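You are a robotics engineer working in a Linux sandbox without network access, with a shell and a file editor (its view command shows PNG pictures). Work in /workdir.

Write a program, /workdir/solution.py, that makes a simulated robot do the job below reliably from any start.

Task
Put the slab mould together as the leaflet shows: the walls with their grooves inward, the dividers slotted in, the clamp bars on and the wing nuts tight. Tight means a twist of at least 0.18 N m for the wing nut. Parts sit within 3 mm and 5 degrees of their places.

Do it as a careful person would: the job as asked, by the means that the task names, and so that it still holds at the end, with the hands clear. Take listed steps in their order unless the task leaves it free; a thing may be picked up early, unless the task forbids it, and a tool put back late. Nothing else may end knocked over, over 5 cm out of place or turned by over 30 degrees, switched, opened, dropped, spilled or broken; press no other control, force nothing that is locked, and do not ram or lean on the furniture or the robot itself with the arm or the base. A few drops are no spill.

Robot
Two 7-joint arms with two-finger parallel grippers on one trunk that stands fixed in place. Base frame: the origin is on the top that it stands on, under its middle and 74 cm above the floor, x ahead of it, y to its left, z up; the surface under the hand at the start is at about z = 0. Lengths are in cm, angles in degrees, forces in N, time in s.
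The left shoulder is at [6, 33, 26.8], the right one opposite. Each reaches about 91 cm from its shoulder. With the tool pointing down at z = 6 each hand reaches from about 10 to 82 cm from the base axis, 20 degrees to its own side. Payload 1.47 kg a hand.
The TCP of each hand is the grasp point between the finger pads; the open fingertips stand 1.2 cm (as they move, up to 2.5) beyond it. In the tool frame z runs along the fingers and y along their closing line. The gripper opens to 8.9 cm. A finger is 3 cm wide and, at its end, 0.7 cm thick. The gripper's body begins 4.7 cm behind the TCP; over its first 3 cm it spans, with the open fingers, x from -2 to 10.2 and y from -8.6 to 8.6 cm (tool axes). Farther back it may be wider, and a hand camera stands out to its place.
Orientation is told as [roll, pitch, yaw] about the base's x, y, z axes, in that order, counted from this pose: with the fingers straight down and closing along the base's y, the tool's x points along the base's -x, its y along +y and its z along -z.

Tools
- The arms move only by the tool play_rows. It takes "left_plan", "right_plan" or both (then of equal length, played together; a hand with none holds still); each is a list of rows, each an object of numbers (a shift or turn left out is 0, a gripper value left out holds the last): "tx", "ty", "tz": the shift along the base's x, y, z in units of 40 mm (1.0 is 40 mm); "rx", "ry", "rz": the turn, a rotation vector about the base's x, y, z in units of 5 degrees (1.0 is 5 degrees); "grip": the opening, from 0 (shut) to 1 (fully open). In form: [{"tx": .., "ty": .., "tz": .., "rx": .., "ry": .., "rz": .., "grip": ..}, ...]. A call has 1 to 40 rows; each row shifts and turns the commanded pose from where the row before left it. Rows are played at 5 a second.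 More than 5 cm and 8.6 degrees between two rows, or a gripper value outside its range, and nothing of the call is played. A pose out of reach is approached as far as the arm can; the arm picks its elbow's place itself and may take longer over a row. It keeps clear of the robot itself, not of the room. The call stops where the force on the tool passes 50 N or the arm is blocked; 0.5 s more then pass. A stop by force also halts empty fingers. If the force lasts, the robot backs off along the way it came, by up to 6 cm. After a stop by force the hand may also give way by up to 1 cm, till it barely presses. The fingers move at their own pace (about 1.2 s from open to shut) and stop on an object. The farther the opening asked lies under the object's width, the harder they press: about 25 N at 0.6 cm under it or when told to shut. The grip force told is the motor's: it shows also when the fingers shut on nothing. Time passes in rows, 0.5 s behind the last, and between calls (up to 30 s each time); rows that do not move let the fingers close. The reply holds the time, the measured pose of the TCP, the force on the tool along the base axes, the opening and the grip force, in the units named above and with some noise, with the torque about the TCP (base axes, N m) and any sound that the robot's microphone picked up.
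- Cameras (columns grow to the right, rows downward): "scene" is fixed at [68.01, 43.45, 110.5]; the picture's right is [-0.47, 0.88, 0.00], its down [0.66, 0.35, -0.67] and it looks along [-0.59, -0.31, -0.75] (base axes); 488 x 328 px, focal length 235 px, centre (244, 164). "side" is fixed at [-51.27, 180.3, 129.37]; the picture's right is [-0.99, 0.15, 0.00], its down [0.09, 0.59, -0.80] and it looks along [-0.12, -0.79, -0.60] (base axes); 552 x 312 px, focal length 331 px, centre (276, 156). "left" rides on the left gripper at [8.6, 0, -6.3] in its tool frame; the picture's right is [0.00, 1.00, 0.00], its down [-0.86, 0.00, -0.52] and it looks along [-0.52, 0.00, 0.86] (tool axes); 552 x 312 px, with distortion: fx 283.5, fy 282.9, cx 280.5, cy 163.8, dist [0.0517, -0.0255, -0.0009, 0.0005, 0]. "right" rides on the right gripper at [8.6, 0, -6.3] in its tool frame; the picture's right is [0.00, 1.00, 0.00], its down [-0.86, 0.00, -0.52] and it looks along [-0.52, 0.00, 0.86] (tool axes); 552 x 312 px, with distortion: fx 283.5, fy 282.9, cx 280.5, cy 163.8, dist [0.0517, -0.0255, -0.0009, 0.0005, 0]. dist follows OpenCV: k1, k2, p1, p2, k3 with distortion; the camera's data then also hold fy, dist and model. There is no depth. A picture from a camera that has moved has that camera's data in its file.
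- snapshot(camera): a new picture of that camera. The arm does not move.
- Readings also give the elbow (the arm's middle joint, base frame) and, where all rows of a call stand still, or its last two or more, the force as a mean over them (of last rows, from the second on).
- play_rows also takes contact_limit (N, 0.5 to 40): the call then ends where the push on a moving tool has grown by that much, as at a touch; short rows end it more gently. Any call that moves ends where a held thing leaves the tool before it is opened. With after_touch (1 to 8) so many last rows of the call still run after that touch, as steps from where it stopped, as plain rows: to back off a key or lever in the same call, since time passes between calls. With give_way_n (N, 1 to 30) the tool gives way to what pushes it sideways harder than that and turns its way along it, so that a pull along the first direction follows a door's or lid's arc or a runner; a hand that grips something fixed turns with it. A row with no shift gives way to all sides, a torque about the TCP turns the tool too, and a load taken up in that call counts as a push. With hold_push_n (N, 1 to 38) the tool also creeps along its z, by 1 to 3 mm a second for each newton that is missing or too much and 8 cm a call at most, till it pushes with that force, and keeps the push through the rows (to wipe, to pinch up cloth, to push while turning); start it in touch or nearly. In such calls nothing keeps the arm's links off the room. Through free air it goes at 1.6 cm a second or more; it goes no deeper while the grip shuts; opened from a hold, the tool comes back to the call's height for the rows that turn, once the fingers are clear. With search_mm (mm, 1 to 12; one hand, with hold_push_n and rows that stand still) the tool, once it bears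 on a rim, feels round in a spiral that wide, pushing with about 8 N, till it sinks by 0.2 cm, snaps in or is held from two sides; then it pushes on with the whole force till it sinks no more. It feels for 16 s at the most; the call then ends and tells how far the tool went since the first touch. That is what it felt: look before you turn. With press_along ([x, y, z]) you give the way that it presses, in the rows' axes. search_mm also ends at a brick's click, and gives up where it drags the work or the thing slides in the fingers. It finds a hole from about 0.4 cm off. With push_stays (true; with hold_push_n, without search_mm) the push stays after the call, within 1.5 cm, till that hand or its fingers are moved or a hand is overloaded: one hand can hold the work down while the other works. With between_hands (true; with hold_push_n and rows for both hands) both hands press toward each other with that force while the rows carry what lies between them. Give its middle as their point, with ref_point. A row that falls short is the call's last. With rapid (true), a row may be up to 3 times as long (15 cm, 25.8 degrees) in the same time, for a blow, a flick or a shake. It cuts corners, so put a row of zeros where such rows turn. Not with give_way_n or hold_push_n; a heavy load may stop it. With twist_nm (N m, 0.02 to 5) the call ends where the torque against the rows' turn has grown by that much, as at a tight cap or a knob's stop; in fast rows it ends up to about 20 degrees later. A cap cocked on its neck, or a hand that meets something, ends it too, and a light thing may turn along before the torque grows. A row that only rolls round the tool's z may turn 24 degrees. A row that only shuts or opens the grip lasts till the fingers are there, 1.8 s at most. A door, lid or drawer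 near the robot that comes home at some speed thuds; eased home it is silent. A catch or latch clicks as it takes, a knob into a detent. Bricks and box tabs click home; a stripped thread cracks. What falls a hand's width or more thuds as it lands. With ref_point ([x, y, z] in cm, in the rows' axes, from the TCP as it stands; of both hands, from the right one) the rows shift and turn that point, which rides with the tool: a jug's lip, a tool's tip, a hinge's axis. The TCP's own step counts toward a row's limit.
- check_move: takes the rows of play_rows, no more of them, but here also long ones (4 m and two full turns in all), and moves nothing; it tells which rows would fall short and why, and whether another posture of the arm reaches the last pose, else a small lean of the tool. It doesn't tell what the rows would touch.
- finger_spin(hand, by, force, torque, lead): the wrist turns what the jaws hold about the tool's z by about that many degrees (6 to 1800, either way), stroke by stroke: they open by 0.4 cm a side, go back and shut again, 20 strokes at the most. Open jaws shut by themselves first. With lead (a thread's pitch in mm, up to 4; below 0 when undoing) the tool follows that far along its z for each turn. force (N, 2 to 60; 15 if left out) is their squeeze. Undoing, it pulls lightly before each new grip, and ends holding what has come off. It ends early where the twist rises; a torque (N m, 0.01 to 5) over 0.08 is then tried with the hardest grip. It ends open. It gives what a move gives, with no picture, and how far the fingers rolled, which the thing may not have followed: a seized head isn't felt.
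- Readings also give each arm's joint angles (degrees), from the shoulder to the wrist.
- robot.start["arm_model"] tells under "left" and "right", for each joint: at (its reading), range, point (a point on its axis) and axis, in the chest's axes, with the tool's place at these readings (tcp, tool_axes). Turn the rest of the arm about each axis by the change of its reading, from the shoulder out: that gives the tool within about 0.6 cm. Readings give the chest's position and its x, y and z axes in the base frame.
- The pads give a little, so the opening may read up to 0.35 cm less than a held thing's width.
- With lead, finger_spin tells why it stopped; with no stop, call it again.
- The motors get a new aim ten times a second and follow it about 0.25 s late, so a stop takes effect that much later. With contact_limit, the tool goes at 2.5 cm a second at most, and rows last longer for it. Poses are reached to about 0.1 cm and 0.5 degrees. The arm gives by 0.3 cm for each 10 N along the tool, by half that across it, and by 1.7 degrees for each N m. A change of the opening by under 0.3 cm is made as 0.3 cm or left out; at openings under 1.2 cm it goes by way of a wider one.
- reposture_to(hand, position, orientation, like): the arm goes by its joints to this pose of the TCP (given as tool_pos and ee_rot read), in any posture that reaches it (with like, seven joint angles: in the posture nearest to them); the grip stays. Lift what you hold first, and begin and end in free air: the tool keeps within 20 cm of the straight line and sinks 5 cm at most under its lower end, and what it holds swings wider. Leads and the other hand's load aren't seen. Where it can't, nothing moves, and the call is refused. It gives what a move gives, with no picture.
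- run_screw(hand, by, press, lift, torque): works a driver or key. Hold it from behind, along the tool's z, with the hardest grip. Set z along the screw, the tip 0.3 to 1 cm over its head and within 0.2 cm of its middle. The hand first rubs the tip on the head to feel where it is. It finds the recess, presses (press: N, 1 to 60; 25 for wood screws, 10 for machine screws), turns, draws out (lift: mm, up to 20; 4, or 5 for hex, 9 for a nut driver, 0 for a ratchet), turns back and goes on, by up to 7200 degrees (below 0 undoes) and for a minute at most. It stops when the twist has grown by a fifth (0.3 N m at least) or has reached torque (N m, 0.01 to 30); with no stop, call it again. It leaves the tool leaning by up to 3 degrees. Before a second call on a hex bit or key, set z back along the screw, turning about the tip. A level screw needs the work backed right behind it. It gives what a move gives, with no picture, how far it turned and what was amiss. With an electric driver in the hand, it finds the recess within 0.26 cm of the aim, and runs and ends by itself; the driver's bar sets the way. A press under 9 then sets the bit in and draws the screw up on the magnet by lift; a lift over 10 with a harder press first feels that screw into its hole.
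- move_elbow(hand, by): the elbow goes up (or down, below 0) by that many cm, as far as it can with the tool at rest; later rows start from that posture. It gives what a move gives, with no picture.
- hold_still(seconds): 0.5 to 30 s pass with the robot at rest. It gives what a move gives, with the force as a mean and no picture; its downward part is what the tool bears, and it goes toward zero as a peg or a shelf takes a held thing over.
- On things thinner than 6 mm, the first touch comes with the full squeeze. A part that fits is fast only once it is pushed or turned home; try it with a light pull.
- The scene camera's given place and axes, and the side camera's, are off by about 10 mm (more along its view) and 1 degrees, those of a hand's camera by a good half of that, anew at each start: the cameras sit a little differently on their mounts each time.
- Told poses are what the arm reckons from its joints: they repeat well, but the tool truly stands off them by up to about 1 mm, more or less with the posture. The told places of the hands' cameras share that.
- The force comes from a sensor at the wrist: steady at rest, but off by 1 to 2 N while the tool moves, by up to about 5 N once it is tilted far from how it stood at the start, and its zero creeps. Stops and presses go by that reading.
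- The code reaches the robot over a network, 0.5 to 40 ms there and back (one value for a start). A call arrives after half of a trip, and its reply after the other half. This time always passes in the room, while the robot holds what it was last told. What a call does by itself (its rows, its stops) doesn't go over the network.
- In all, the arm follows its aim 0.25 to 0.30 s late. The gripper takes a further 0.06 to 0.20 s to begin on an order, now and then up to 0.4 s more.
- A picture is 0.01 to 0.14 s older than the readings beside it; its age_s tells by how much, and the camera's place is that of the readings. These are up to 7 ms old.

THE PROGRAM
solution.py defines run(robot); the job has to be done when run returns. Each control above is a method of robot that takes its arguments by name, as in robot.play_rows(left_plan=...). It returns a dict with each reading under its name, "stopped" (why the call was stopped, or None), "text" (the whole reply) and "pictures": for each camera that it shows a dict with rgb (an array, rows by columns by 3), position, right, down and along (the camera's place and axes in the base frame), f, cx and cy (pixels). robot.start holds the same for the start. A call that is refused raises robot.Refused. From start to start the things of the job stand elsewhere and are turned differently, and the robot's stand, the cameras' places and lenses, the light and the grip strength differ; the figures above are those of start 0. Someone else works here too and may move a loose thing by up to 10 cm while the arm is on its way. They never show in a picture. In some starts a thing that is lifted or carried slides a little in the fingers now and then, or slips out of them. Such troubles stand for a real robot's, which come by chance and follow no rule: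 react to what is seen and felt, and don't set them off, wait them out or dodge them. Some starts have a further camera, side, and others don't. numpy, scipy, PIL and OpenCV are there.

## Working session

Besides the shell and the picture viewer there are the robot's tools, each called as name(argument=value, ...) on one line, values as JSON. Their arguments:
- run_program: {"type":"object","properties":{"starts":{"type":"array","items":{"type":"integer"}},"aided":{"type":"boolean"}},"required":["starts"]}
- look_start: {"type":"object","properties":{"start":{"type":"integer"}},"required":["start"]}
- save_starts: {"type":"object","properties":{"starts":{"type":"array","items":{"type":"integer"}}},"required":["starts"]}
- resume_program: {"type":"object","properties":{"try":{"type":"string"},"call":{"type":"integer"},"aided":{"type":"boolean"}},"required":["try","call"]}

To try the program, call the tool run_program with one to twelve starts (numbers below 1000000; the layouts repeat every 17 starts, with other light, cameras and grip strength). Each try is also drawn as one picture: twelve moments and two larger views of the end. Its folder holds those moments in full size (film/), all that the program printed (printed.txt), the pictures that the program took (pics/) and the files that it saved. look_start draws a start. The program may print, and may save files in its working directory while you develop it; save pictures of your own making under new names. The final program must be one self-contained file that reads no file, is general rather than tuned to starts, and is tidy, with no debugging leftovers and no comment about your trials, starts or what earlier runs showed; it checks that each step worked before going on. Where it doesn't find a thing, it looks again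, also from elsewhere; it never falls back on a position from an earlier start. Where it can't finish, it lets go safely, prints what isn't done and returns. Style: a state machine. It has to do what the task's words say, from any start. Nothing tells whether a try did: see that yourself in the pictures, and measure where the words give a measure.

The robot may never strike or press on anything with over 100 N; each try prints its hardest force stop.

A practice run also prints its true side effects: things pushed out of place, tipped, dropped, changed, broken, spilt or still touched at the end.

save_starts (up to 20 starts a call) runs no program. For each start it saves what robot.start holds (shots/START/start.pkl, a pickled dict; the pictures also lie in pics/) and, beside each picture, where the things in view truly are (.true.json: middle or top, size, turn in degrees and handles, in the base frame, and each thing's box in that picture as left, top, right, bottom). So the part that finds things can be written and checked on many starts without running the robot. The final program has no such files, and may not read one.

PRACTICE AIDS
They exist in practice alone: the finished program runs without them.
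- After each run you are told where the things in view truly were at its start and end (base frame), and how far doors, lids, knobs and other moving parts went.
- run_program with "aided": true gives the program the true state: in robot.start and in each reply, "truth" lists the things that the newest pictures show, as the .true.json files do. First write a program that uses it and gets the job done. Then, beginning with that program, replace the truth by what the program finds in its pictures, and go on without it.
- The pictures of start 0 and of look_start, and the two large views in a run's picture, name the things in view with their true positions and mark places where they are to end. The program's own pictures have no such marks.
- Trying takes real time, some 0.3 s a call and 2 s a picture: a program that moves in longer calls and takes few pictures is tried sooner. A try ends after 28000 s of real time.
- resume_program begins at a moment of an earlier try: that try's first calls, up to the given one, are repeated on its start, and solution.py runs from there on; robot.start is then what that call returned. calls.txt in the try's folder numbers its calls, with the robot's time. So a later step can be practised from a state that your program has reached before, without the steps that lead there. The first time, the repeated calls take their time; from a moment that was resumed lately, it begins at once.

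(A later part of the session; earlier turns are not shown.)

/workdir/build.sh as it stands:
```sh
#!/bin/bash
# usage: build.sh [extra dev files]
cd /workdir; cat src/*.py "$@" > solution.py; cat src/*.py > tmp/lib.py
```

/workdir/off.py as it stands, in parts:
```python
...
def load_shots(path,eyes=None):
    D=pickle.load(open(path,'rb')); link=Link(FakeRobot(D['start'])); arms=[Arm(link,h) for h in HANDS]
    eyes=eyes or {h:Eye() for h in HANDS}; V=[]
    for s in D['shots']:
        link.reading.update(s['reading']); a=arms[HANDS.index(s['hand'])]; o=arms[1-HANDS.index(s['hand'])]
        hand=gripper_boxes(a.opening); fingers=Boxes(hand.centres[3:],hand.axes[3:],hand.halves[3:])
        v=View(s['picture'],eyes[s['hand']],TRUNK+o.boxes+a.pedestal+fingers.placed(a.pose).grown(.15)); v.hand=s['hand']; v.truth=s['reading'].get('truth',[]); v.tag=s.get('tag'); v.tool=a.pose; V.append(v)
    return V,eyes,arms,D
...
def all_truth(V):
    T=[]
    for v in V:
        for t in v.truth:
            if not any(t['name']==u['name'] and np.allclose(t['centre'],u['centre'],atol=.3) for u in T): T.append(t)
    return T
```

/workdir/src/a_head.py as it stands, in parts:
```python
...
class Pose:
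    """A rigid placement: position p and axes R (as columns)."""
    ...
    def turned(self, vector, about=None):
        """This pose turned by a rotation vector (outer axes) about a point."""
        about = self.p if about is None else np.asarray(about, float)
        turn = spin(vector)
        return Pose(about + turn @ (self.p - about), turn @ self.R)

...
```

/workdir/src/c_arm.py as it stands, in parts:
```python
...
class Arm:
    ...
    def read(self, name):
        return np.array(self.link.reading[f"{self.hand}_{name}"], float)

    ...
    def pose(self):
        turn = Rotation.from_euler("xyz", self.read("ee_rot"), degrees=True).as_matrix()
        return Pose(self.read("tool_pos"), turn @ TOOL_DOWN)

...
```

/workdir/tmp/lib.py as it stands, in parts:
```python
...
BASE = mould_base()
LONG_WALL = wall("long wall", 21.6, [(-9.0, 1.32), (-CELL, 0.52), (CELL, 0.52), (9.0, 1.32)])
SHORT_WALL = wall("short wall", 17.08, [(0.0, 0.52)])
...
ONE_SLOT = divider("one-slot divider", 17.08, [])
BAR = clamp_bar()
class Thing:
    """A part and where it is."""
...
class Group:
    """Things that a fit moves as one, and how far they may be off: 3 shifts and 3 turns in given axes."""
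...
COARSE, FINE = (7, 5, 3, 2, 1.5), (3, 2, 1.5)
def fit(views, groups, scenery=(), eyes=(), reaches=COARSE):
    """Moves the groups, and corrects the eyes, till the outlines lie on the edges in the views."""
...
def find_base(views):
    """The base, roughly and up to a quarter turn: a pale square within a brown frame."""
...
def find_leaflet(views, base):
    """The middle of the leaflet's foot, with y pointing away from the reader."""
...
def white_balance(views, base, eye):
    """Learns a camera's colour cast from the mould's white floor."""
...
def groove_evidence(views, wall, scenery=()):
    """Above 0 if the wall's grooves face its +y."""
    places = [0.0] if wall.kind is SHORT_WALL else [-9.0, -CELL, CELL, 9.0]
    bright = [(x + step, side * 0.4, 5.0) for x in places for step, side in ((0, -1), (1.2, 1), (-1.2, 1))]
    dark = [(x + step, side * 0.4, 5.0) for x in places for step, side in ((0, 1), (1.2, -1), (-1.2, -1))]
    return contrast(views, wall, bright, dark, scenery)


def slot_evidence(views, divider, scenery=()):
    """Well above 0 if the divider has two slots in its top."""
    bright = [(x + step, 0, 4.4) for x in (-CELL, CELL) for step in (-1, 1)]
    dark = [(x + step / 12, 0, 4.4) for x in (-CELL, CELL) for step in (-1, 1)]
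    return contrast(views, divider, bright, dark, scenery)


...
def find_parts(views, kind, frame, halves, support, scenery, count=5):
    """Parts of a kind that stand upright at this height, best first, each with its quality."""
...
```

```bash
cd /workdir; cat src/f_find.py src/g_room.py src/h_job.py
```

```text
# ---------------------------------------------------------------- finding things

def warmth(colours):
    return (colours[..., 0] - colours[..., 2]) / (colours[..., 0] + colours[..., 2] + 10)


def not_brown(colours):
    return -np.clip(warmth(colours), 0, 0.4)


def paleness(colours):
    high, low = colours.max(-1), colours.min(-1)
    return np.clip(low / (high + 5), 0.55, 0.85) + 0.1 * np.log(low + 20)


def tinted(tint):
    return lambda colours: np.log(np.maximum(colours @ tint.astype(np.float32), 0) + 25)


class TopView:
    """A feature of the pictures, gathered on a level plane."""

    def __init__(self, views, feature, frame, halves, step, hiding=Boxes()):
        self.frame, self.step = frame, step
        self.counts = np.round(np.array(halves) / step).astype(int)
        xs, ys = (np.arange(-count, count + 1) * step for count in self.counts)
        points = frame(np.stack(np.meshgrid(xs, ys, [0.0]), -1)[:, :, 0])
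        total, self.weight = np.zeros((2, len(ys), len(xs)), np.float32)
        for view in views:
            pixels = view.project(points)
            rays = view.pose.p - points
            trust = sample(view.free_mask(hiding), pixels) * (30 * rays[..., 2] / (rays * rays).sum(-1)) ** 2
            total += trust * sample(feature(view.colours()), pixels)
            self.weight += trust
        known = self.weight > 0.01
        self.values = total / np.maximum(self.weight, 1e-6)
        self.values[~known] = np.median(self.values[known]) if known.any() else 0

    def place(self, column, line):
        return self.frame(np.r_[(np.array([column, line]) - self.counts) * self.step, 0])

    def search(self, pairs, angles, count, apart=2.0):
        """Best places for a pattern of patches (x, y, length, width): in each pair the first outshines the second."""
        side = int(np.hypot(*self.counts)) + 1
        border = int(max(max(abs(x), abs(y)) for pair in pairs for x, y, _, _ in pair) / self.step) + 1
        inner, found = 2 * side + 1, []
        for angle in angles:
            turn = spin(angle * Z)[:2, :2]
            warp = np.c_[turn, self.counts - turn @ np.full(2, side + border)]
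            turned = cv2.warpAffine(self.values, warp, (inner + 2 * border,) * 2, borderMode=cv2.BORDER_REPLICATE,
                                    flags=cv2.INTER_LINEAR | cv2.WARP_INVERSE_MAP)
            means = {size: cv2.blur(turned, tuple(2 * int(extent / self.step / 2) + 1 for extent in size))
                     for size in {patch[2:] for pair in pairs for patch in pair}}

            def mean(patch):
                left, top = (border + round(at / self.step) for at in patch[:2])
                return means[patch[2:]][top:top + inner, left:left + inner]

            steps = [mean(bright) - mean(dark) for bright, dark in pairs]
            score = 0.75 * functools.reduce(cv2.min, steps) + 0.25 / len(steps) * sum(steps)
            for _ in range(count):
                _, best, _, at = cv2.minMaxLoc(score)
                cv2.circle(score, at, round(apart / self.step), -9.0, -1)
                centre = self.place(*warp @ np.r_[np.add(at, border), 1])
                found.append((best, Pose(centre, self.frame.R @ spin(angle * Z))))
        best_apart = []
        for score, pose in sorted(found, key=lambda each: -each[0]):
            if all(np.linalg.norm(pose.p - other.p) > apart for _, other in best_apart):
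                best_apart.append((score, pose))
                if len(best_apart) == count:
                    break
        return best_apart


def strip_pattern(length, width):
    """A strip that outshines its sides, third by third, and what lies beyond its ends."""
    third, core, flank = length / 3, 0.7 * width, 0.5
    pairs = [((x * third, 0, third, core), (x * third, side * (width / 2 + 0.45), third, flank))
             for x in (-1, 0, 1) for side in (-1, 1)]
    return pairs + [((end * (length / 2 - 0.7), 0, 0.8, core), (end * (length / 2 + 0.7), 0, 0.8, core))
                    for end in (-1, 1)]


def find_base(views):
    """The base, roughly and up to a quarter turn: a pale square within a brown frame."""
    pairs = [((7 * x, 7 * y) + size, (10.3 * x, 10.3 * y) + size)
             for x, y, size in ((1, 0, (2, 13)), (-1, 0, (2, 13)), (0, 1, (13, 2)), (0, -1, (13, 2)))]
    plan = TopView(views, not_brown, flat(30, 0, FLOOR_TOP), (70, 100), 0.4)
    score, pose = plan.search(pairs, np.arange(0, 90, 3), 1)[0]
    return pose.at_height(0) if score > 0.12 else None


def find_leaflet(views, base):
    """The middle of the leaflet's foot, with y pointing away from the reader."""
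    pairs = [((x, 1.2, 13, 1.2), (x, -0.9, 13, 0.8)) for x in (-13.5, 0, 13.5)]
    pairs += [((end * 19, 1.5, 2.4, 2), (end * 23.5, 0.5, 2.4, 2)) for end in (-1, 1)]
    plan = TopView(views, paleness, base, (40, 40), 0.4)
    score, pose = plan.search(pairs, np.arange(0, 360, 1.5), 1)[0]
    return pose if score > 0.05 else None


def leaflet_boxes(foot):
    """The leaning leaflet with its stand, and the room's wall behind it."""
    sheet = Boxes.spanning((-22.5, 22.5, 0, 8, 0, 30)).placed(Pose(R=spin(-26.8 * X)))
    return (sheet + Boxes.spanning((-22.5, 22.5, 12, 20, 0, 27), (-200, 200, 19.5, 40, 0, 150))).placed(foot)


def white_balance(views, base, eye):
    """Learns a camera's colour cast from the mould's white floor."""
    grid = np.linspace(-6, 6, 9)
    points = base(np.stack(np.meshgrid(grid, grid, [FLOOR_TOP]), -1).reshape(-1, 3))
    seen = [np.zeros((0, 3))]
    for view in views:
        if view.eye is eye:
            pixels = view.project(points)[None]
            seen.append(sample(view.rgb, pixels)[sample(view.free_mask(), pixels) > 0.99])
    seen = np.vstack(seen)
    seen = seen[(seen.max(1) < 250) & (seen.min(1) > 60)]
    if len(seen) > 20:
        eye.balance = np.median(seen.mean(1, keepdims=True) / seen, 0).astype(np.float32)


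def contrast(views, thing, bright, dark, scenery=()):
    """How much some points of a thing outshine others, in the thing's tint."""
    feature = tinted(thing.kind.outline.tint[0])
    blockers = joined(other.boxes for other in scenery if other is not thing)
    points = thing.pose(np.r_[bright, dark])
    total = weight = 0.0
    for view in views:
        pixels = view.project(points)
        usable = view.within(pixels) & ~(blockers + view.robot_boxes).hide(points, view.pose.p)
        usable = usable.reshape(2, -1).all(0)
        values = sample(feature(view.colours(0.3)), pixels[None]).reshape(2, -1)
        trust = np.linalg.norm(thing.pose.p - view.pose.p) ** -4
        total += trust * (values[0] - values[1])[usable].sum()
        weight += trust * usable.sum()
    return total / weight if weight else 0.0


def groove_evidence(views, wall, scenery=()):
    """Above 0 if the wall's grooves face its +y."""
    places = [0.0] if wall.kind is SHORT_WALL else [-9.0, -CELL, CELL, 9.0]
    bright = [(x + step, side * 0.4, 5.0) for x in places for step, side in ((0, -1), (1.2, 1), (-1.2, 1))]
    dark = [(x + step, side * 0.4, 5.0) for x in places for step, side in ((0, 1), (1.2, -1), (-1.2, -1))]
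    return contrast(views, wall, bright, dark, scenery)


def slot_evidence(views, divider, scenery=()):
    """Well above 0 if the divider has two slots in its top."""
    bright = [(x + step, 0, 4.4) for x in (-CELL, CELL) for step in (-1, 1)]
    dark = [(x + step / 12, 0, 4.4) for x in (-CELL, CELL) for step in (-1, 1)]
    return contrast(views, divider, bright, dark, scenery)


LOOSE = (1.0, 1.0, 0.3, 0.3, 1.0, 4.0)


def find_parts(views, kind, frame, halves, support, scenery, count=5):
    """Parts of a kind that stand upright at this height, best first, each with its quality."""
    plan = TopView(views, tinted(kind.outline.tint[0]), frame.at_height(support + kind.height), halves, 0.15)
    found = []
    for score, pose in plan.search(strip_pattern(kind.length, kind.width), np.arange(0, 180, 1.5), count):
        if score > 0.08:
            thing = Thing(kind, pose.at_height(support))
            group = Group([thing], LOOSE)
            fit(views, [group], scenery, reaches=FINE)
            found.append((score, group.quality, thing))
    return found


# ---------------------------------------------------------------- keeping clear

BENCH = Boxes.spanning((-200, 200, -200, 200, -10, 0))
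TRUNK = Boxes.column(0, 0, 5.6, 0, 5) + Boxes.column(0, 0, 5.0, 5, 16) + Boxes.column(0, 0, 2.5, 16, 100)
WRIST_MARGIN = 10.0


class Room:
    """What stands around the arms, and ways that keep clear of it."""

    def __init__(self, arms):
        self.arms = arms
        self.fixtures = Boxes()
        self.things = []

    def other(self, arm):
        return self.arms[1 - self.arms.index(arm)]

    def obstacles(self, arm, without=(), other_arm=True):
        """Everything that this arm could hit; the other arm may be left out if it is to be parked."""
        other = self.other(arm)
        boxes = BENCH + TRUNK + self.fixtures + joined(t.boxes for t in self.things if t not in without)
        return boxes + (other.boxes + other.load_boxes.placed(other.pose) if other_arm else other.pedestal)

    @staticmethod
    def gap(arm, pose, hand_boxes, obstacles, wrist_margin=WRIST_MARGIN):
        """Clearance of an arm with its tool at a pose; minus infinity where it can't get there."""
        joints = arm.chain.solve(pose)
        if joints is None or arm.chain.margin(joints) < wrist_margin:
            return -math.inf
        return min(hand_boxes.placed(pose).distance(obstacles + arm.pedestal),
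                   arm.chain.links(joints).distance(obstacles) + 1.0)

    @staticmethod
    def within_reach(arm, pose):
        """The pose, drawn toward the shoulder if it would stretch the arm."""
        inward = unit((arm.chain.shoulder - pose.p) * [1, 1, 0])
        for pull in np.arange(0, 20, 1.5):
            joints = arm.chain.solve(pose.moved(pull * inward))
            if joints is not None and joints[3] > 36:
                return pose.moved(pull * inward)
        return pose

    def way(self, arm, goal, margin=2.0):
        """Poses that lead up, across and down to the goal, as low as is safe, each with its clearance."""
        start, obstacles = arm.pose, self.obstacles(arm)
        hand = gripper_boxes(arm.opening) + arm.load_boxes
        first, last = arm.chain.solve(start, loosely=True), arm.chain.solve(goal)
        if first is None or last is None:
            raise Trouble(f"a pose is out of the {arm.hand} hand's reach")
        at_start, at_goal = (hand.placed(pose).distance(obstacles) for pose in (start, goal))
        count = math.ceil(max(np.abs(last - first).max() / 10, np.linalg.norm(goal.p - start.p) / 4, 1))
        shares = np.arange(count + 1) / count
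        arc = [arm.chain.frames(first + share * (last - first))[0] for share in shares]
        chord = [Pose(start.p + share * (goal.p - start.p), via.R) for share, via in zip(shares, arc)]
        inward = [via.moved(12 * math.sin(math.pi * share) * unit((arm.chain.shoulder - via.p) * [1, 1, 0]))
                  for share, via in zip(shares, arc)]

        def routes(need):
            for height in np.arange(max(start.p[2], goal.p[2]), 52, 4.0):
                up, down = ([(end.at_height(z), min(need, near - 0.3)) for z in np.arange(height, end.p[2] + 0.1, -4.0)]
                            for end, near in ((start, at_start), (goal, at_goal)))
                for track in (chord, arc, inward):
                    yield up[::-1] + [(via.at_height(height), need) for via in track[1:-1]] + down

        for need in (margin, 0.8):
            for route in itertools.chain([[(via, need) for via in chord[1:-1]]], routes(need)):
                way = []
                for via, least in route:
                    via = self.within_reach(arm, via)
                    gap = self.gap(arm, via, hand, obstacles, 2)
                    if gap < least:
                        break
                    way.append((via, gap))
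                else:
                    return way + [(goal, 0.0)]
        raise Trouble(f"no free way was found for the {arm.hand} hand")

    def go(self, arm, goal):
        """Moves along a free way, in legs between which the elbow is brought back."""
        leg = []
        for via, gap in self.way(arm, goal):
            leg.append(via)
            if via is goal or len(leg) >= 7 and gap > 4:
                arm.follow(leg)
                if via is not goal:
                    arm.straighten()
                leg = []

    def park(self, arm):
        """Takes an arm out of the other's way, as far to its own side as the room allows."""
        side = np.sign(arm.chain.shoulder[1])
        hand, obstacles = gripper_boxes(arm.opening) + arm.load_boxes, self.obstacles(arm)
        for azimuth in side * np.array([85, 65, 45, 25, 5, -15, -30, -45]):
            for radius in (32, 26):
                goal = Pose(arm.chain.shoulder * [1, 1, 0] + radius * direction(azimuth) + 34 * Z,
                            tool_axes(azimuth + 180))
                if np.linalg.norm(goal.p - arm.pose.p) < 1:
                    return
                if self.gap(arm, goal, hand, obstacles) > 3:
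                    with contextlib.suppress(Trouble):
                        return self.go(arm, goal)
        raise Trouble(f"no place was found to park the {arm.hand} arm")

    def view(self, arm):
        """A new picture of this arm's camera."""
        picture = arm.link.call("snapshot", camera=arm.hand)["pictures"][arm.hand]
        fingers = finger_boxes(arm.opening).grown(0.15).placed(arm.pose)
        return View(picture, arm.eye, TRUNK + self.other(arm).boxes + arm.pedestal + fingers)

    def viewpoints(self, arm, point, distance, count, slants=(CAMERA_SLANT, 15, 45, 0, 55)):
        """Up to so many safe poses from which the camera sees a point, spread round it."""
        hand = gripper_boxes(arm.opening) + arm.load_boxes
        obstacles = self.obstacles(arm, other_arm=False)
        screens = self.fixtures + TRUNK + arm.pedestal + self.other(arm).pedestal
        azimuth, poses = heading(point - arm.chain.shoulder), []
        for roll in range(20, 341, 20):
            for slant in slants:
                pose = looking_at(point, distance, azimuth + roll, slant)
                if (self.gap(arm, pose, hand, obstacles, 17) > 2.5
                        and not screens.hide(point[None], pose(CAMERA_AT))[0]):
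                    poses.append(pose)
                    break
        picks = sorted({int((index + 0.5) * len(poses) / count) for index in range(count)})
        poses = [poses[index] for index in picks] if poses else []
        return poses if (arm.pose.yaw + 180 - azimuth) % 360 < 180 else poses[::-1]

    def views_from(self, arm, poses):
        """Pictures from those of the poses that can be reached."""
        views = []
        if poses:
            self.park(self.other(arm))
        for pose in poses:
            with contextlib.suppress(Trouble):
                self.go(arm, pose)
                views.append(self.view(arm))
        return views


# ---------------------------------------------------------------- the job

class Job:
    """The state machine. Each state is a method that returns the next state."""

    def __init__(self, robot):
        link = Link(robot)
        self.arms = [Arm(link, hand) for hand in HANDS]
        self.room = Room(self.arms)
        self.views = []
        self.base = self.leaflet = None

    def nearest_first(self, point):
        return sorted(self.arms, key=lambda arm: np.linalg.norm((point - arm.chain.shoulder)[:2]))

    def look_around(self):
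        """Each hand turns on the spot, high up, to find the base and the leaflet."""
        for arm in self.arms:
            spot = arm.pose.at_height(38)
            arm.line(spot)
            azimuth = heading(spot.p - arm.chain.shoulder)
            rolls = np.linspace(30, 330, 5)[::1 if -azimuth % 360 < 180 else -1]
            arm.reposture(Pose(spot.p, tool_axes(azimuth + rolls[0])))
            for roll in rolls:
                arm.line(Pose(spot.p, tool_axes(azimuth + roll)))
                self.views.append(self.room.view(arm))
            arm.straighten()
        base = find_base(self.views)
        if base is None:
            raise Trouble("the base was not found")
        for arm in self.arms:
            white_balance(self.views, base, arm.eye)
        self.leaflet = find_leaflet(self.views, base)
        if self.leaflet is None:
            raise Trouble("the leaflet was not found")
        self.base = Thing(BASE, base)
        self.room.things = [self.base]
        self.room.fixtures = leaflet_boxes(self.leaflet)
        return self.calibrate

    def calibrate(self):
        """Views of the base from all round give its place, and how the cameras sit on the hands."""
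        middle = self.base.pose(FLOOR_TOP * Z)
        for arm in self.nearest_first(middle)[::-1]:
            poses = self.room.viewpoints(arm, middle, 30, 5)
            poses += self.room.viewpoints(arm, middle, 25, 2, slants=(0, 15, 45))[::-1]
            self.views += self.room.views_from(arm, poses)
        eyes, trials = [arm.eye for arm in self.arms], []
        for quarter in (0, 90):
            for eye in eyes:
                eye.error = np.zeros(6)
            group = Group([Thing(BASE, self.base.pose.turned(quarter * Z))], (1, 1, 0.05, 0, 0, 4))
            fit(self.views, [group], eyes=eyes, reaches=(12, 9) + COARSE)
            trials.append((group.quality, group.things[0].pose, [eye.error for eye in eyes]))
        quality, self.base.pose, errors = max(trials, key=lambda trial: trial[0])
        for eye, error in zip(eyes, errors):
            eye.error = error
            white_balance(self.views, self.base.pose, eye)
        log('calibrate', [t[0] for t in trials], self.base.pose.p, self.base.pose.yaw, errors, [e.balance for e in eyes])
        if quality < 0.6:
            raise Trouble("the base's outline does not fit the pictures")
        return self.survey

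    def look_over(self, spots, distance, count):
        """Views of spots on the bench, each by the nearer arm that can see it."""
        plans = {arm: [] for arm in self.arms}
        for spot in spots:
            for arm in self.nearest_first(spot):
                poses = self.room.viewpoints(arm, spot, distance, count)
                plans[arm] += poses
                if poses:
                    break
        return [view for arm, poses in plans.items() for view in self.room.views_from(arm, poses)]

    def survey(self):
        bench = Pose(self.base.pose.p, self.leaflet.R)
        self.views += self.look_over(bench([(x, 3, 3) for x in (-36, -22, 22, 36)]), 30, 2)
        return None
```

```bash
cd /workdir; cat devlog.py exp4.py off.py layouts.py montage.py t2.py
```

```text
# ================= dev only
import pickle, time
np.set_printoptions(precision=2,suppress=True,linewidth=200)
OUT=open('out.txt','w')
def log(*a): print(*a,file=OUT,flush=True)
def st(tag,a): log(tag,a.hand,a.pose.p,a.read('ee_rot'),a.read('joint angles'),'F',a.read('contact_force'),'T',a.read('wrist_torque'),'w',a.opening,a.read('grasp_force'))
SHOTS=[]; TAG=['']
_view=Room.view
def _v(self,arm):
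    v=_view(self,arm); r=arm.link.reading
    SHOTS.append(dict(hand=arm.hand,tag=TAG[0],picture=r['pictures'][arm.hand],reading={k:x for k,x in r.items() if k not in('pictures','text')})); v.number=len(SHOTS)-1
    return v
Room.view=_v
_ti=Trouble.__init__
def _t(self,*a): log('   TROUBLE',*a); Exception.__init__(self,*a)
Trouble.__init__=_t
_rep=Arm.reposture
def _r(self,goal): log('   reposture',self.hand,self.read('joint angles')); _rep(self,goal)
Arm.reposture=_r
def dump(robot): pickle.dump(dict(shots=SHOTS,start={k:v for k,v in robot.start.items() if k!='pictures'}),open('shots.pkl','wb'))
_arr=Arm.arrive
def _a(self,rows,goal):
    j=self.read('joint angles')
    try: _arr(self,rows,goal)
    except Trouble:
        log('     from',j,'goal',goal.p,self.chain.solve(goal,True)); st('     at',self); log('     ',self.link.reading['text'][-300:].replace('\n',' | ')); raise
Arm.arrive=_a

def run(robot):
    job=Job(robot); state=job.look_around; t0=time.time()
    try:
        while state:
            TAG[0]=state.__name__; log('==',state.__name__,round(time.time()-t0),job.arms[0].link.reading['clock']); state=state()
        bench = Pose(job.base.pose.p, job.leaflet.R); TAG[0]='nuts'
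        job.look_over(bench([(-45,8,0),(-42,-14,0),(-18,-20,0),(5,-20,0)]),34,2)
        log('end',round(time.time()-t0),len(SHOTS))
    finally: dump(robot)
import sys,json,glob,os,pickle,time
exec(open('/workdir/tmp/lib.py').read())
from montage import montage
np.set_printoptions(precision=3,suppress=True,linewidth=200)
CAM=Pose([8.64,0,-6.24],np.c_[[0,1,0],[-.8552,0,-.5182],[-.5182,0,.8552]])
def load_view(png,eye,opening=8.87):
    j=json.load(open(png[:-4]+'.json')); j['rgb']=cv2.imread(png)[...,::-1].copy()
    v=View(j,eye,Boxes()); v.robot_boxes=gripper_boxes(opening).placed(v.told@CAM.inv()).grown(.2); v.name=os.path.basename(png); return v
def draw(v,things,k=2,reach=1.5,gamma=.8,others=()):
    im=cv2.resize(((v.rgb[...,::-1]/255.)**gamma*255).astype(np.uint8),None,fx=k,fy=k,interpolation=cv2.INTER_CUBIC)
    c=v.colours()
    for t in things:
        m=Match(v,c,t,joined(o.boxes for o in list(things)+list(others) if o is not t).grown(.15),reach)
        for p,h in zip(v.project(m.points),m.hits):
            cv2.circle(im,tuple(((p+.5)*k-.5).round().astype(int)),1 if k>2 else 0,(0,255,0) if h else (0,0,255),-1)
    return im
def edge_report(views,thing,others=()):
    """mean outward offset in cm for every straight edge"""
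    o=thing.kind.outline; key=np.round(np.c_[o.outward,(o.points*o.outward).sum(1),o.points[:,2]],2); acc={}
    for v in views:
        m=Match(v,v.colours(),thing,joined(x.boxes for x in others if x is not thing).grown(.15),2)
        rate=(m.pull*(o.outward[m.index]@thing.pose.R.T)).sum(1)
        for i,d,r,s in zip(m.index,m.offset,rate,m.strength):
            if s>3: acc.setdefault(tuple(key[i]),[]).append((d/r,d))
    for k,a in sorted(acc.items()):
        a=np.array(a)
        if len(a)>8: print('  n',np.array(k[:2]),'at',k[3],'z',k[4],'N',len(a),'cm %.3f px %.2f mad %.2f'%(np.median(a[:,0]),np.median(a[:,1]),np.median(abs(a[:,1]-np.median(a[:,1])))))
class FakeRobot:
    def __init__(s,start): s.start=start
def load_shots(path,eyes=None):
    D=pickle.load(open(path,'rb')); link=Link(FakeRobot(D['start'])); arms=[Arm(link,h) for h in HANDS]
    eyes=eyes or {h:Eye() for h in HANDS}; V=[]
    for s in D['shots']:
        link.reading.update(s['reading']); a=arms[HANDS.index(s['hand'])]; o=arms[1-HANDS.index(s['hand'])]
        hand=gripper_boxes(a.opening); fingers=Boxes(hand.centres[3:],hand.axes[3:],hand.halves[3:])
        v=View(s['picture'],eyes[s['hand']],TRUNK+o.boxes+a.pedestal+fingers.placed(a.pose).grown(.15)); v.hand=s['hand']; v.truth=s['reading'].get('truth',[]); v.tag=s.get('tag'); v.tool=a.pose; V.append(v)
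    return V,eyes,arms,D
def gray(a,k=1):
    lo,hi=np.percentile(a,[.2,99.9]); im=np.clip((a-lo)/(hi-lo),0,1)*255
    return cv2.resize(cv2.cvtColor(im.astype(np.uint8),cv2.COLOR_GRAY2BGR),None,fx=k,fy=k)
def all_truth(V):
    T=[]
    for v in V:
        for t in v.truth:
            if not any(t['name']==u['name'] and np.allclose(t['centre'],u['centre'],atol=.3) for u in T): T.append(t)
    return T
import json,glob,pickle,numpy as np,cv2
def truth(s):
    T=[]
    for f in sorted(glob.glob(f'shots/{s}/pics/*.true.json')):
        j=json.load(open(f)); j=j if isinstance(j,list) else j.get('things',j)
        for t in j:
            if not any(t['name']==u['name'] and t['centre']==u['centre'] for u in T): T.append(t)
    return T
if __name__=='__main__':
    ims=[]
    for s in range(17):
        T=truth(s); st=pickle.load(open(f'shots/{s}/start.pkl','rb'))
        im=np.full((400,600,3),255,np.uint8); k=3.6
        px=lambda p:(int(300-p[1]*k),int(360-p[0]*k))
        for h in('left','right'):
            sh=np.array(st['arm_model'][h]['point'][0])+st['chest position']; cv2.circle(im,px(sh),int(6*k),(200,200,200),-1); cv2.circle(im,px(sh),int(70*k),(200,200,200),1)
            cv2.drawMarker(im,px(st[h+'_tool_pos']),(0,0,0),cv2.MARKER_CROSS,8)
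        cv2.circle(im,px((0,0)),int(4*k),(90,90,90),-1)
        for t in T:
            a=np.radians(t['yaw']); R=np.array([[np.cos(a),-np.sin(a)],[np.sin(a),np.cos(a)]]); z=t['size']
            P=np.array([[1,1],[1,-1],[-1,-1],[-1,1]])*np.array(z[:2])/2@R.T+t['centre'][:2]
            col={'wing nut':(0,0,255),'leaflet':(0,160,0),'clamp bar':(0,60,160),'parts holder':(150,150,150)}.get(t['name'],(200,0,0) if 'divider' in t['name'] else (0,150,200))
            cv2.polylines(im,[np.array([px(p) for p in P])],True,col,2 if t['name']=='wing nut' else 1)
        cv2.putText(im,f"{s} nuts {sum(t['name']=='wing nut' for t in T)}",(5,25),0,0.8,(0,0,0),2); ims.append(im)
    from montage import montage
    montage(ims[:9],'tmp/m1.png',3); montage(ims[9:],'tmp/m2.png',3)
    print(truth(0)[0]); print(sorted({t['name'] for s in range(17) for t in truth(s)}))
    for s in range(17):
        st=pickle.load(open(f'shots/{s}/start.pkl','rb')); print(s,st['chest position'],st['arm_model']['left']['point'][0],st['left_tool_pos'],st['left_ee_rot'],st['right_tool_pos'],st['right_ee_rot'],list(st['pictures']))
import sys,cv2,numpy as np
def montage(files,out,cols=2,scale=1.0,label=True):
    ims=[]
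    for f in files:
        im=cv2.imread(f) if isinstance(f,str) else f
        if scale!=1: im=cv2.resize(im,None,fx=scale,fy=scale,interpolation=cv2.INTER_CUBIC)
        if label and isinstance(f,str): cv2.putText(im,f[-28:],(3,12),cv2.FONT_HERSHEY_SIMPLEX,0.4,(0,255,255),1)
        ims.append(im)
    h=max(i.shape[0] for i in ims);w=max(i.shape[1] for i in ims)
    rows=(len(ims)+cols-1)//cols
    M=np.zeros((rows*h,cols*w,3),np.uint8)
    for k,i in enumerate(ims):
        M[k//cols*h:k//cols*h+i.shape[0],k%cols*w:k%cols*w+i.shape[1]]=i
    cv2.imwrite(out,M)
if __name__=='__main__':
    montage(sys.argv[4:],sys.argv[1],int(sys.argv[2]),float(sys.argv[3]))
exec(open('off.py').read())
ims=[]
for p in sys.argv[1:]:
    V,eyes,arms,D=load_shots(p); T=all_truth(V)
    t=time.time(); b=find_base(V); print(b.p,b.yaw,[(t['centre'],t['yaw']) for t in T if 'base' in t['name']],time.time()-t)
    t=time.time(); l=find_leaflet(V,b); print(l([0,9.65,0]),l.yaw,[(t['centre'],t['yaw']) for t in T if 'leaf' in t['name']],time.time()-t)
    ims+=[gray(TopView(V,not_brown,flat(30,0,2.6),(70,100),.4).values),gray(TopView(V,paleness,b,(40,40),.4).values,2.5)]
    ims+=[(v.rgb[...,::-1]*(.4+.6*v.free_mask()[...,None])).astype(np.uint8) for v in (V[3],V[9])]
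montage(ims,'tmp/m1.png',4)
```

View /workdir/start0/pics/000_scene.png

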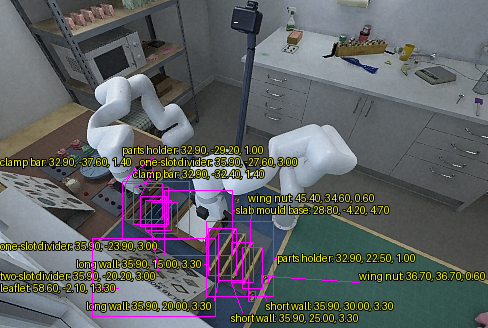

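```bash
cd /workdir; ./build.sh devlog.py exp4.py; python layouts.py | head -3 | cut -c1-600; ls runs/012_start1; python - <<'E'
exec(open('off.py').read())
V,eyes,arms,D=load_shots('runs/012_start1/shots.pkl')
print([(i,v.hand,v.tag) for i,v in enumerate(V)])
for t in all_truth(V): print(t)
E
```

```text
{'name': 'slab mould base', 'centre': [28.8, -4.2, 4.7], 'size': [24.4, 24.8, 9.4], 'yaw': 179.0, 'tilt': 0, 'foot_top_z': [0.0, 9.4], 'box': [11, -3, 242, 101]}
['cake parts tray', 'clamp bar', 'green cake slice', 'leaflet', 'long wall', 'one-slot divider', 'parts holder', 'pink cake slice', 'short wall', 'slab mould base', 'soap blackberry', 'two-slot divider', 'wing nut']
0 [0.01, 0.0, 26.81] [6.0, 33.0, 0.0] [36.74, 13.51, 33.94] [0.0, 0.0, 0.0] [41.23, -21.09, 29.86] [0.0, -0.1, 0.0] ['scene', 'right', 'left', 'side']
calls.txt
film
film.png
out.txt
pics
printed.txt
shots.pkl
solution.py
[(0, 'left', 'look_around'), (1, 'left', 'look_around'), (2, 'left', 'look_around'), (3, 'left', 'look_around'), (4, 'left', 'look_around'), (5, 'right', 'look_around'), (6, 'right', 'look_around'), (7, 'right', 'look_around'), (8, 'right', 'look_around'), (9, 'right', 'look_around'), (10, 'left', 'calibrate'), (11, 'left', 'calibrate'), (12, 'right', 'calibrate'), (13, 'right', 'calibrate'), (14, 'right', 'calibrate'), (15, 'right', 'calibrate'), (16, 'right', 'calibrate'), (17, 'right', 'calibrate'), (18, 'right', 'calibrate'), (19, 'right', 'survey'), (20, 'right', 'survey'), (21, 'right', 'survey'), (22, 'right', 'survey'), (23, 'right', 'survey'), (24, 'right', 'survey'), (25, 'right', 'survey'), (26, 'right', 'survey'), (27, 'left', 'nuts'), (28, 'left', 'nuts'), (29, 'right', 'nuts'), (30, 'right', 'nuts'), (31, 'right', 'nuts'), (32, 'right', 'nuts'), (33, 'right', 'nuts'),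 (34, 'right', 'nuts')]
{'name': 'slab mould base', 'centre': [60.2, -35.3, 4.7], 'size': [24.4, 24.8, 9.4], 'yaw': -42.0, 'tilt': 0, 'foot_top_z': [0.0, 9.4]}
{'name': 'long wall', 'centre': [46.6, -17.0, 3.3], 'size': [21.6, 1.2, 5.0], 'yaw': -135.0, 'tilt': 0, 'foot_top_z': [0.8, 5.8]}
{'name': 'short wall', 'centre': [39.5, -10.0, 3.3], 'size': [17.1, 1.2, 5.0], 'yaw': -135.0, 'tilt': 0, 'foot_top_z': [0.8, 5.8]}
{'name': 'one-slot divider', 'centre': [72.7, -54.4, 3.0], 'size': [17.1, 0.4, 4.4], 'yaw': -135.0, 'tilt': 0, 'foot_top_z': [0.8, 5.2]}
{'name': 'clamp bar', 'centre': [76.6, -62.6, 1.4], 'size': [24.4, 2.2, 1.2], 'yaw': -135.0, 'tilt': 0, 'foot_top_z': [0.8, 2.0]}
{'name': 'long wall', 'centre': [50.1, -20.6, 3.3], 'size': [21.6, 1.2, 5.0], 'yaw': -135.0, 'tilt': 0, 'foot_top_z': [0.8, 5.8]}
{'name': 'short wall', 'centre': [43.1, -13.5, 3.3], 'size': [17.1, 1.2, 5.0], 'yaw': -135.0, 'tilt': 0, 'foot_top_z': [0.8, 5.8]}
{'name': 'one-slot divider', 'centre': [75.3, -57.0, 3.0], 'size': [17.1, 0.4, 4.4], 'yaw': -135.0, 'tilt': 0, 'foot_top_z': [0.8, 5.2]}
{'name': 'clamp bar', 'centre': [80.3, -66.2, 1.4], 'size': [24.4, 2.2, 1.2], 'yaw': -135.0, 'tilt': 0, 'foot_top_z': [0.8, 2.0]}
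{'name': 'two-slot divider', 'centre': [70.0, -51.8, 3.0], 'size': [17.5, 0.4, 4.4], 'yaw': -135.0, 'tilt': 0, 'foot_top_z': [0.8, 5.2]}
{'name': 'wing nut', 'centre': [42.8, -50.1, 0.6], 'size': [3.5, 1.7, 2.1], 'yaw': 129.0, 'tilt': 102, 'foot_top_z': [-0.7, 2.0]}
{'name': 'wing nut', 'centre': [27.1, -38.5, 0.6], 'size': [3.5, 1.7, 2.1], 'yaw': 160.0, 'tilt': 115, 'foot_top_z': [-0.6, 1.8]}
{'name': 'wing nut', 'centre': [42.5, 2.5, 0.6], 'size': [3.5, 1.7, 2.1], 'yaw': -164.0, 'tilt': 115, 'foot_top_z': [-0.6, 1.8]}
{'name': 'parts holder', 'centre': [42.7, -17.4, 1.0], 'size': [20.0, 28.0, 2.0], 'yaw': -45.0, 'tilt': 0, 'foot_top_z': [0.0, 2.0]}
{'name': 'wing nut', 'centre': [31.3, -9.3, 0.6], 'size': [3.5, 1.7, 2.1], 'yaw': 39.0, 'tilt': 115, 'foot_top_z': [-0.6, 1.8]}
{'name': 'leaflet', 'centre': [78.0, -15.5, 13.3], 'size': [42.0, 19.3, 26.5], 'yaw': -46.0, 'tilt': 0, 'foot_top_z': [0.0, 26.5]}
{'name': 'parts holder', 'centre': [74.3, -60.3, 1.0], 'size': [21.5, 28.0, 2.0], 'yaw': -45.0, 'tilt': 0, 'foot_top_z': [0.0, 2.0]}
{'name': 'green cake slice', 'centre': [93.1, -67.5, 3.1], 'size': [5.2, 6.0, 5.4], 'yaw': 135.0, 'tilt': 0, 'foot_top_z': [0.4, 5.9]}
{'name': 'soap blackberry', 'centre': [97.9, -59.1, 1.4], 'size': [2.1, 2.1, 2.1], 'yaw': -45.0, 'tilt': 0, 'foot_top_z': [0.4, 2.5]}
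{'name': 'pink cake slice', 'centre': [86.3, -74.4, 3.1], 'size': [5.2, 6.0, 5.4], 'yaw': 135.0, 'tilt': 0, 'foot_top_z': [0.4, 5.9]}
{'name': 'soap blackberry', 'centre': [101.4, -62.7, 1.4], 'size': [2.1, 2.1, 2.1], 'yaw': -45.0, 'tilt': 0, 'foot_top_z': [0.4, 2.5]}
{'name': 'cake parts tray', 'centre': [96.4, -71.1, 0.6], 'size': [21.5, 29.0, 1.1], 'yaw': -45.0, 'tilt': 0, 'foot_top_z': [0.0, 1.1]}
```

View /workdir/tmp/m1.png

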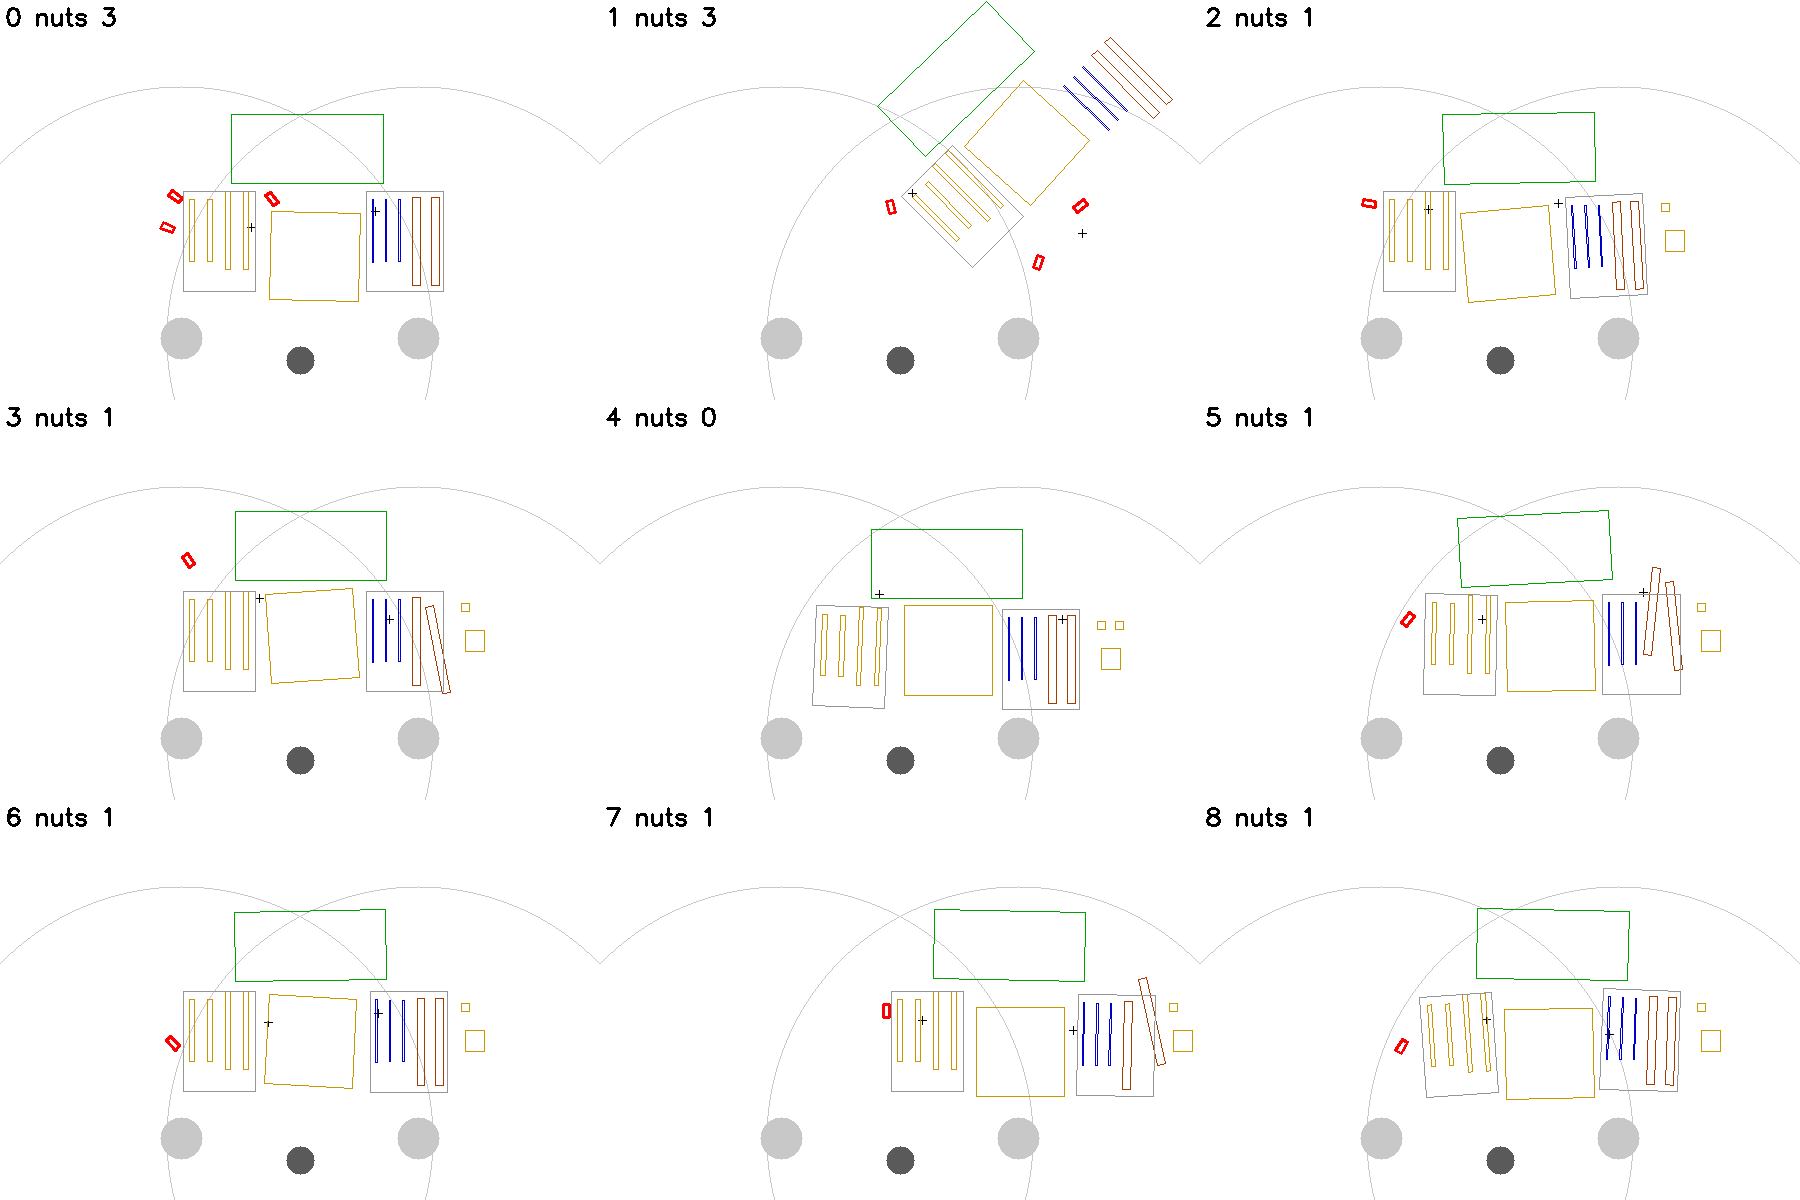

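View /workdir/tmp/m2.png

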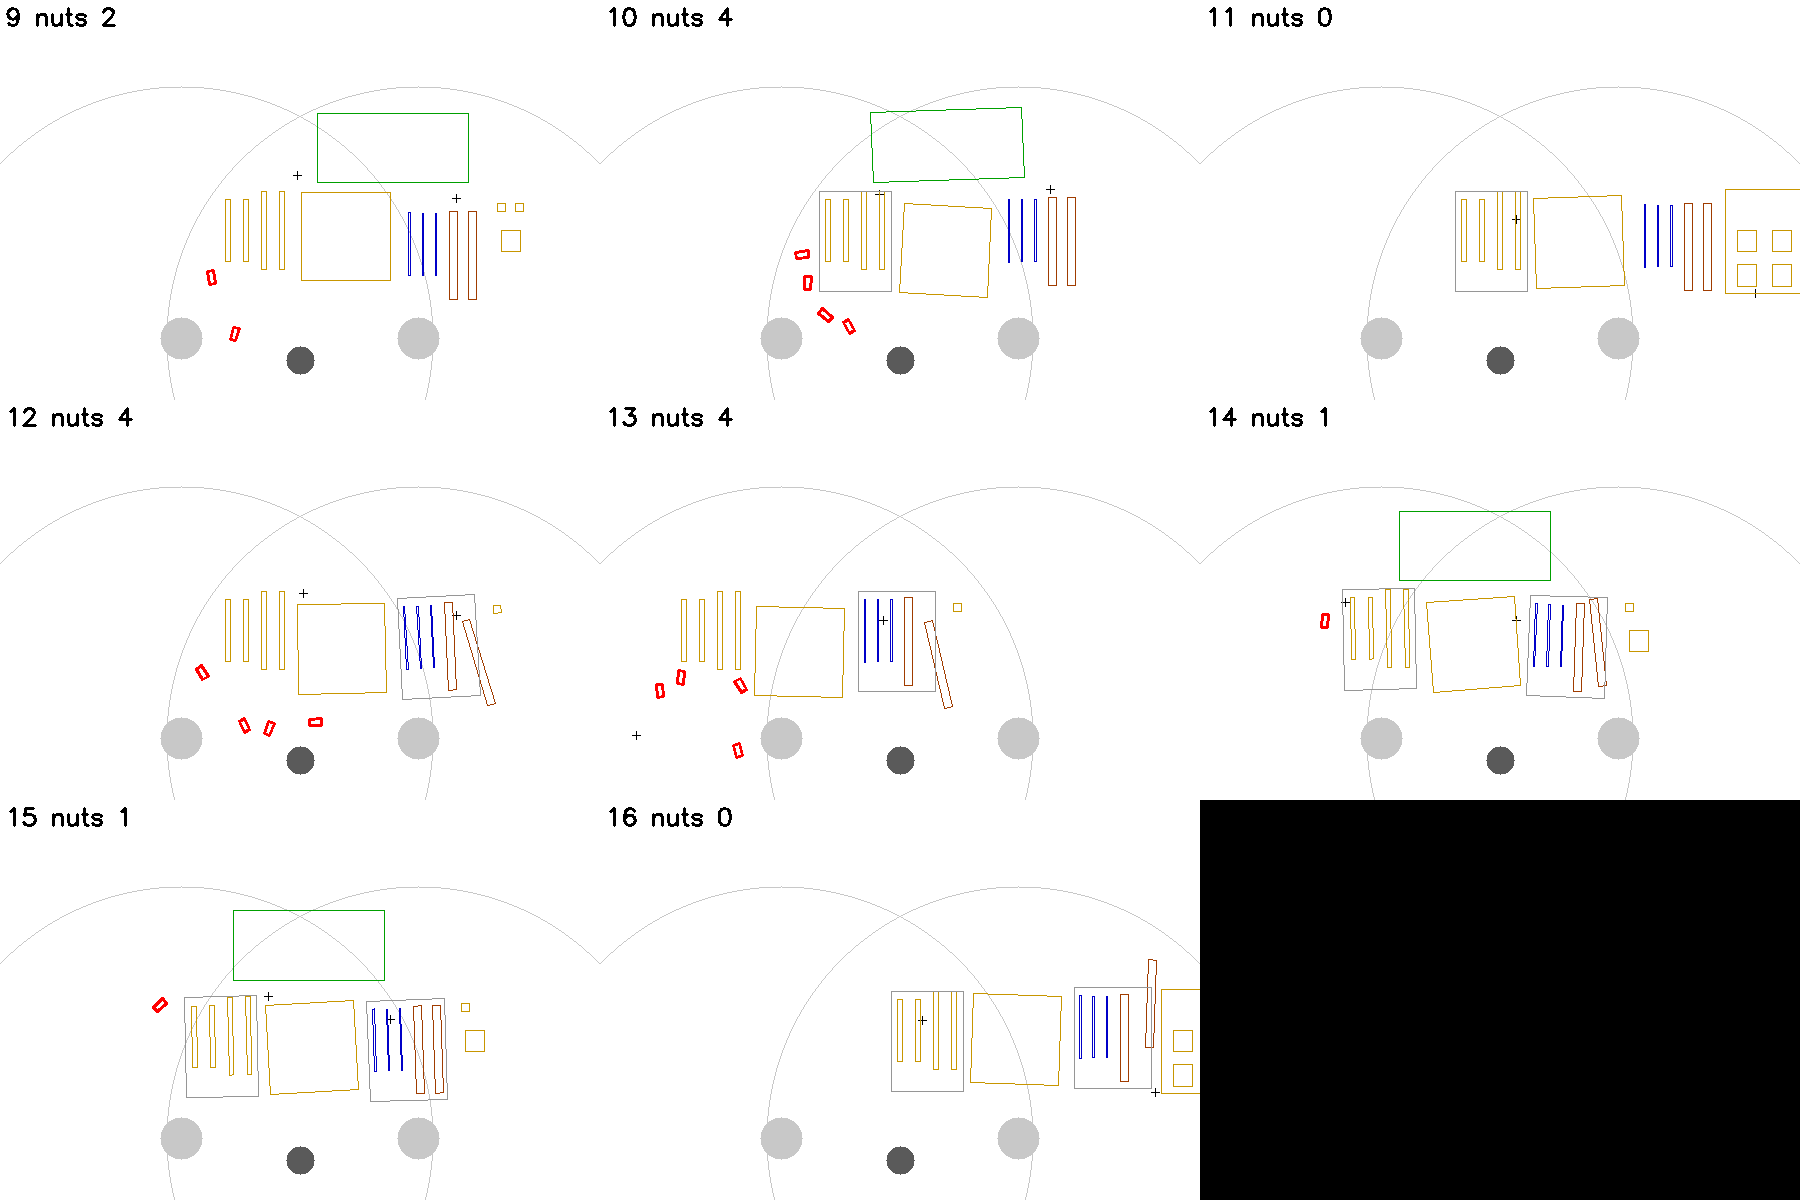

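```bash
cd /workdir; cat > t3.py <<'E'
exec(open('off.py').read())
def calib(V,eyes,verbose=True):
    W=[v for v in V if v.tag in('look_around','calibrate')]
    b=find_base([v for v in V if v.tag=='look_around']); E=list(eyes.values()); trials=[]
    for e in E: white_balance(W,b,e)
    for q in (0,90):
        for e in E: e.error=np.zeros(6)
        g=Group([Thing(BASE,b.turned(q*Z))],(1,1,.05,0,0,4)); fit(W,[g],eyes=E,reaches=(12,9)+COARSE); trials.append((g.quality,g.things[0],[e.error for e in E]))
    q,base,err=max(trials,key=lambda t:t[0])
    for e,x in zip(E,err): e.error=x; white_balance(W,base.pose,e)
    if verbose: print('calib',[round(t[0],2) for t in trials],base.pose.p,base.pose.yaw,err)
    return base,find_leaflet([v for v in V if v.tag=='look_around'],b)
if __name__=='__main__':
  for p in sys.argv[1:]:
    V,eyes,arms,D=load_shots(p); T=all_truth(V)
    base,leaf=calib(V,eyes)
    bench=Pose(base.pose.p,leaf.R); found=[]
    W=[v for v in V if v.tag in('survey','calibrate','look_around')]
    for kind,x in((LONG_WALL,-28),(SHORT_WALL,-28),(ONE_SLOT,26),(BAR,30)):
        t=time.time()
        for s,q,th in find_parts(W,kind,bench@Pose((x,2,0)),(20,24),.8,[base]):
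            near=min((t for t in T if t['name'] in('long wall','short wall','one-slot divider','two-slot divider','clamp bar')),key=lambda t:np.hypot(*(th.pose.p[:2]-t['centre'][:2])))
            ev=groove_evidence(W,th) if kind.width==1.2 else slot_evidence(W,th) if kind is ONE_SLOT else 0
            print(kind.name,'%.2f q %.2f ev %.2f'%(s,q,ev),th.pose.p,'%.1f'%th.pose.yaw,near['name'],near['centre'],near['yaw'])
        print(time.time()-t)
E
python t3.py runs/012_start1/shots.pkl runs/012_start13/shots.pkl
```

```text
Traceback (most recent call last):
  File "/workdir/t3.py", line 16, in <module>
    base,leaf=calib(V,eyes)
              ~~~~~^^^^^^^^
  File "/workdir/t3.py", line 5, in calib
    for e in E: white_balance(W,b,e)
                ~~~~~~~~~~~~~^^^^^^^
  File "<string>", line 805, in white_balance
TypeError: 'NoneType' object is not callable
```

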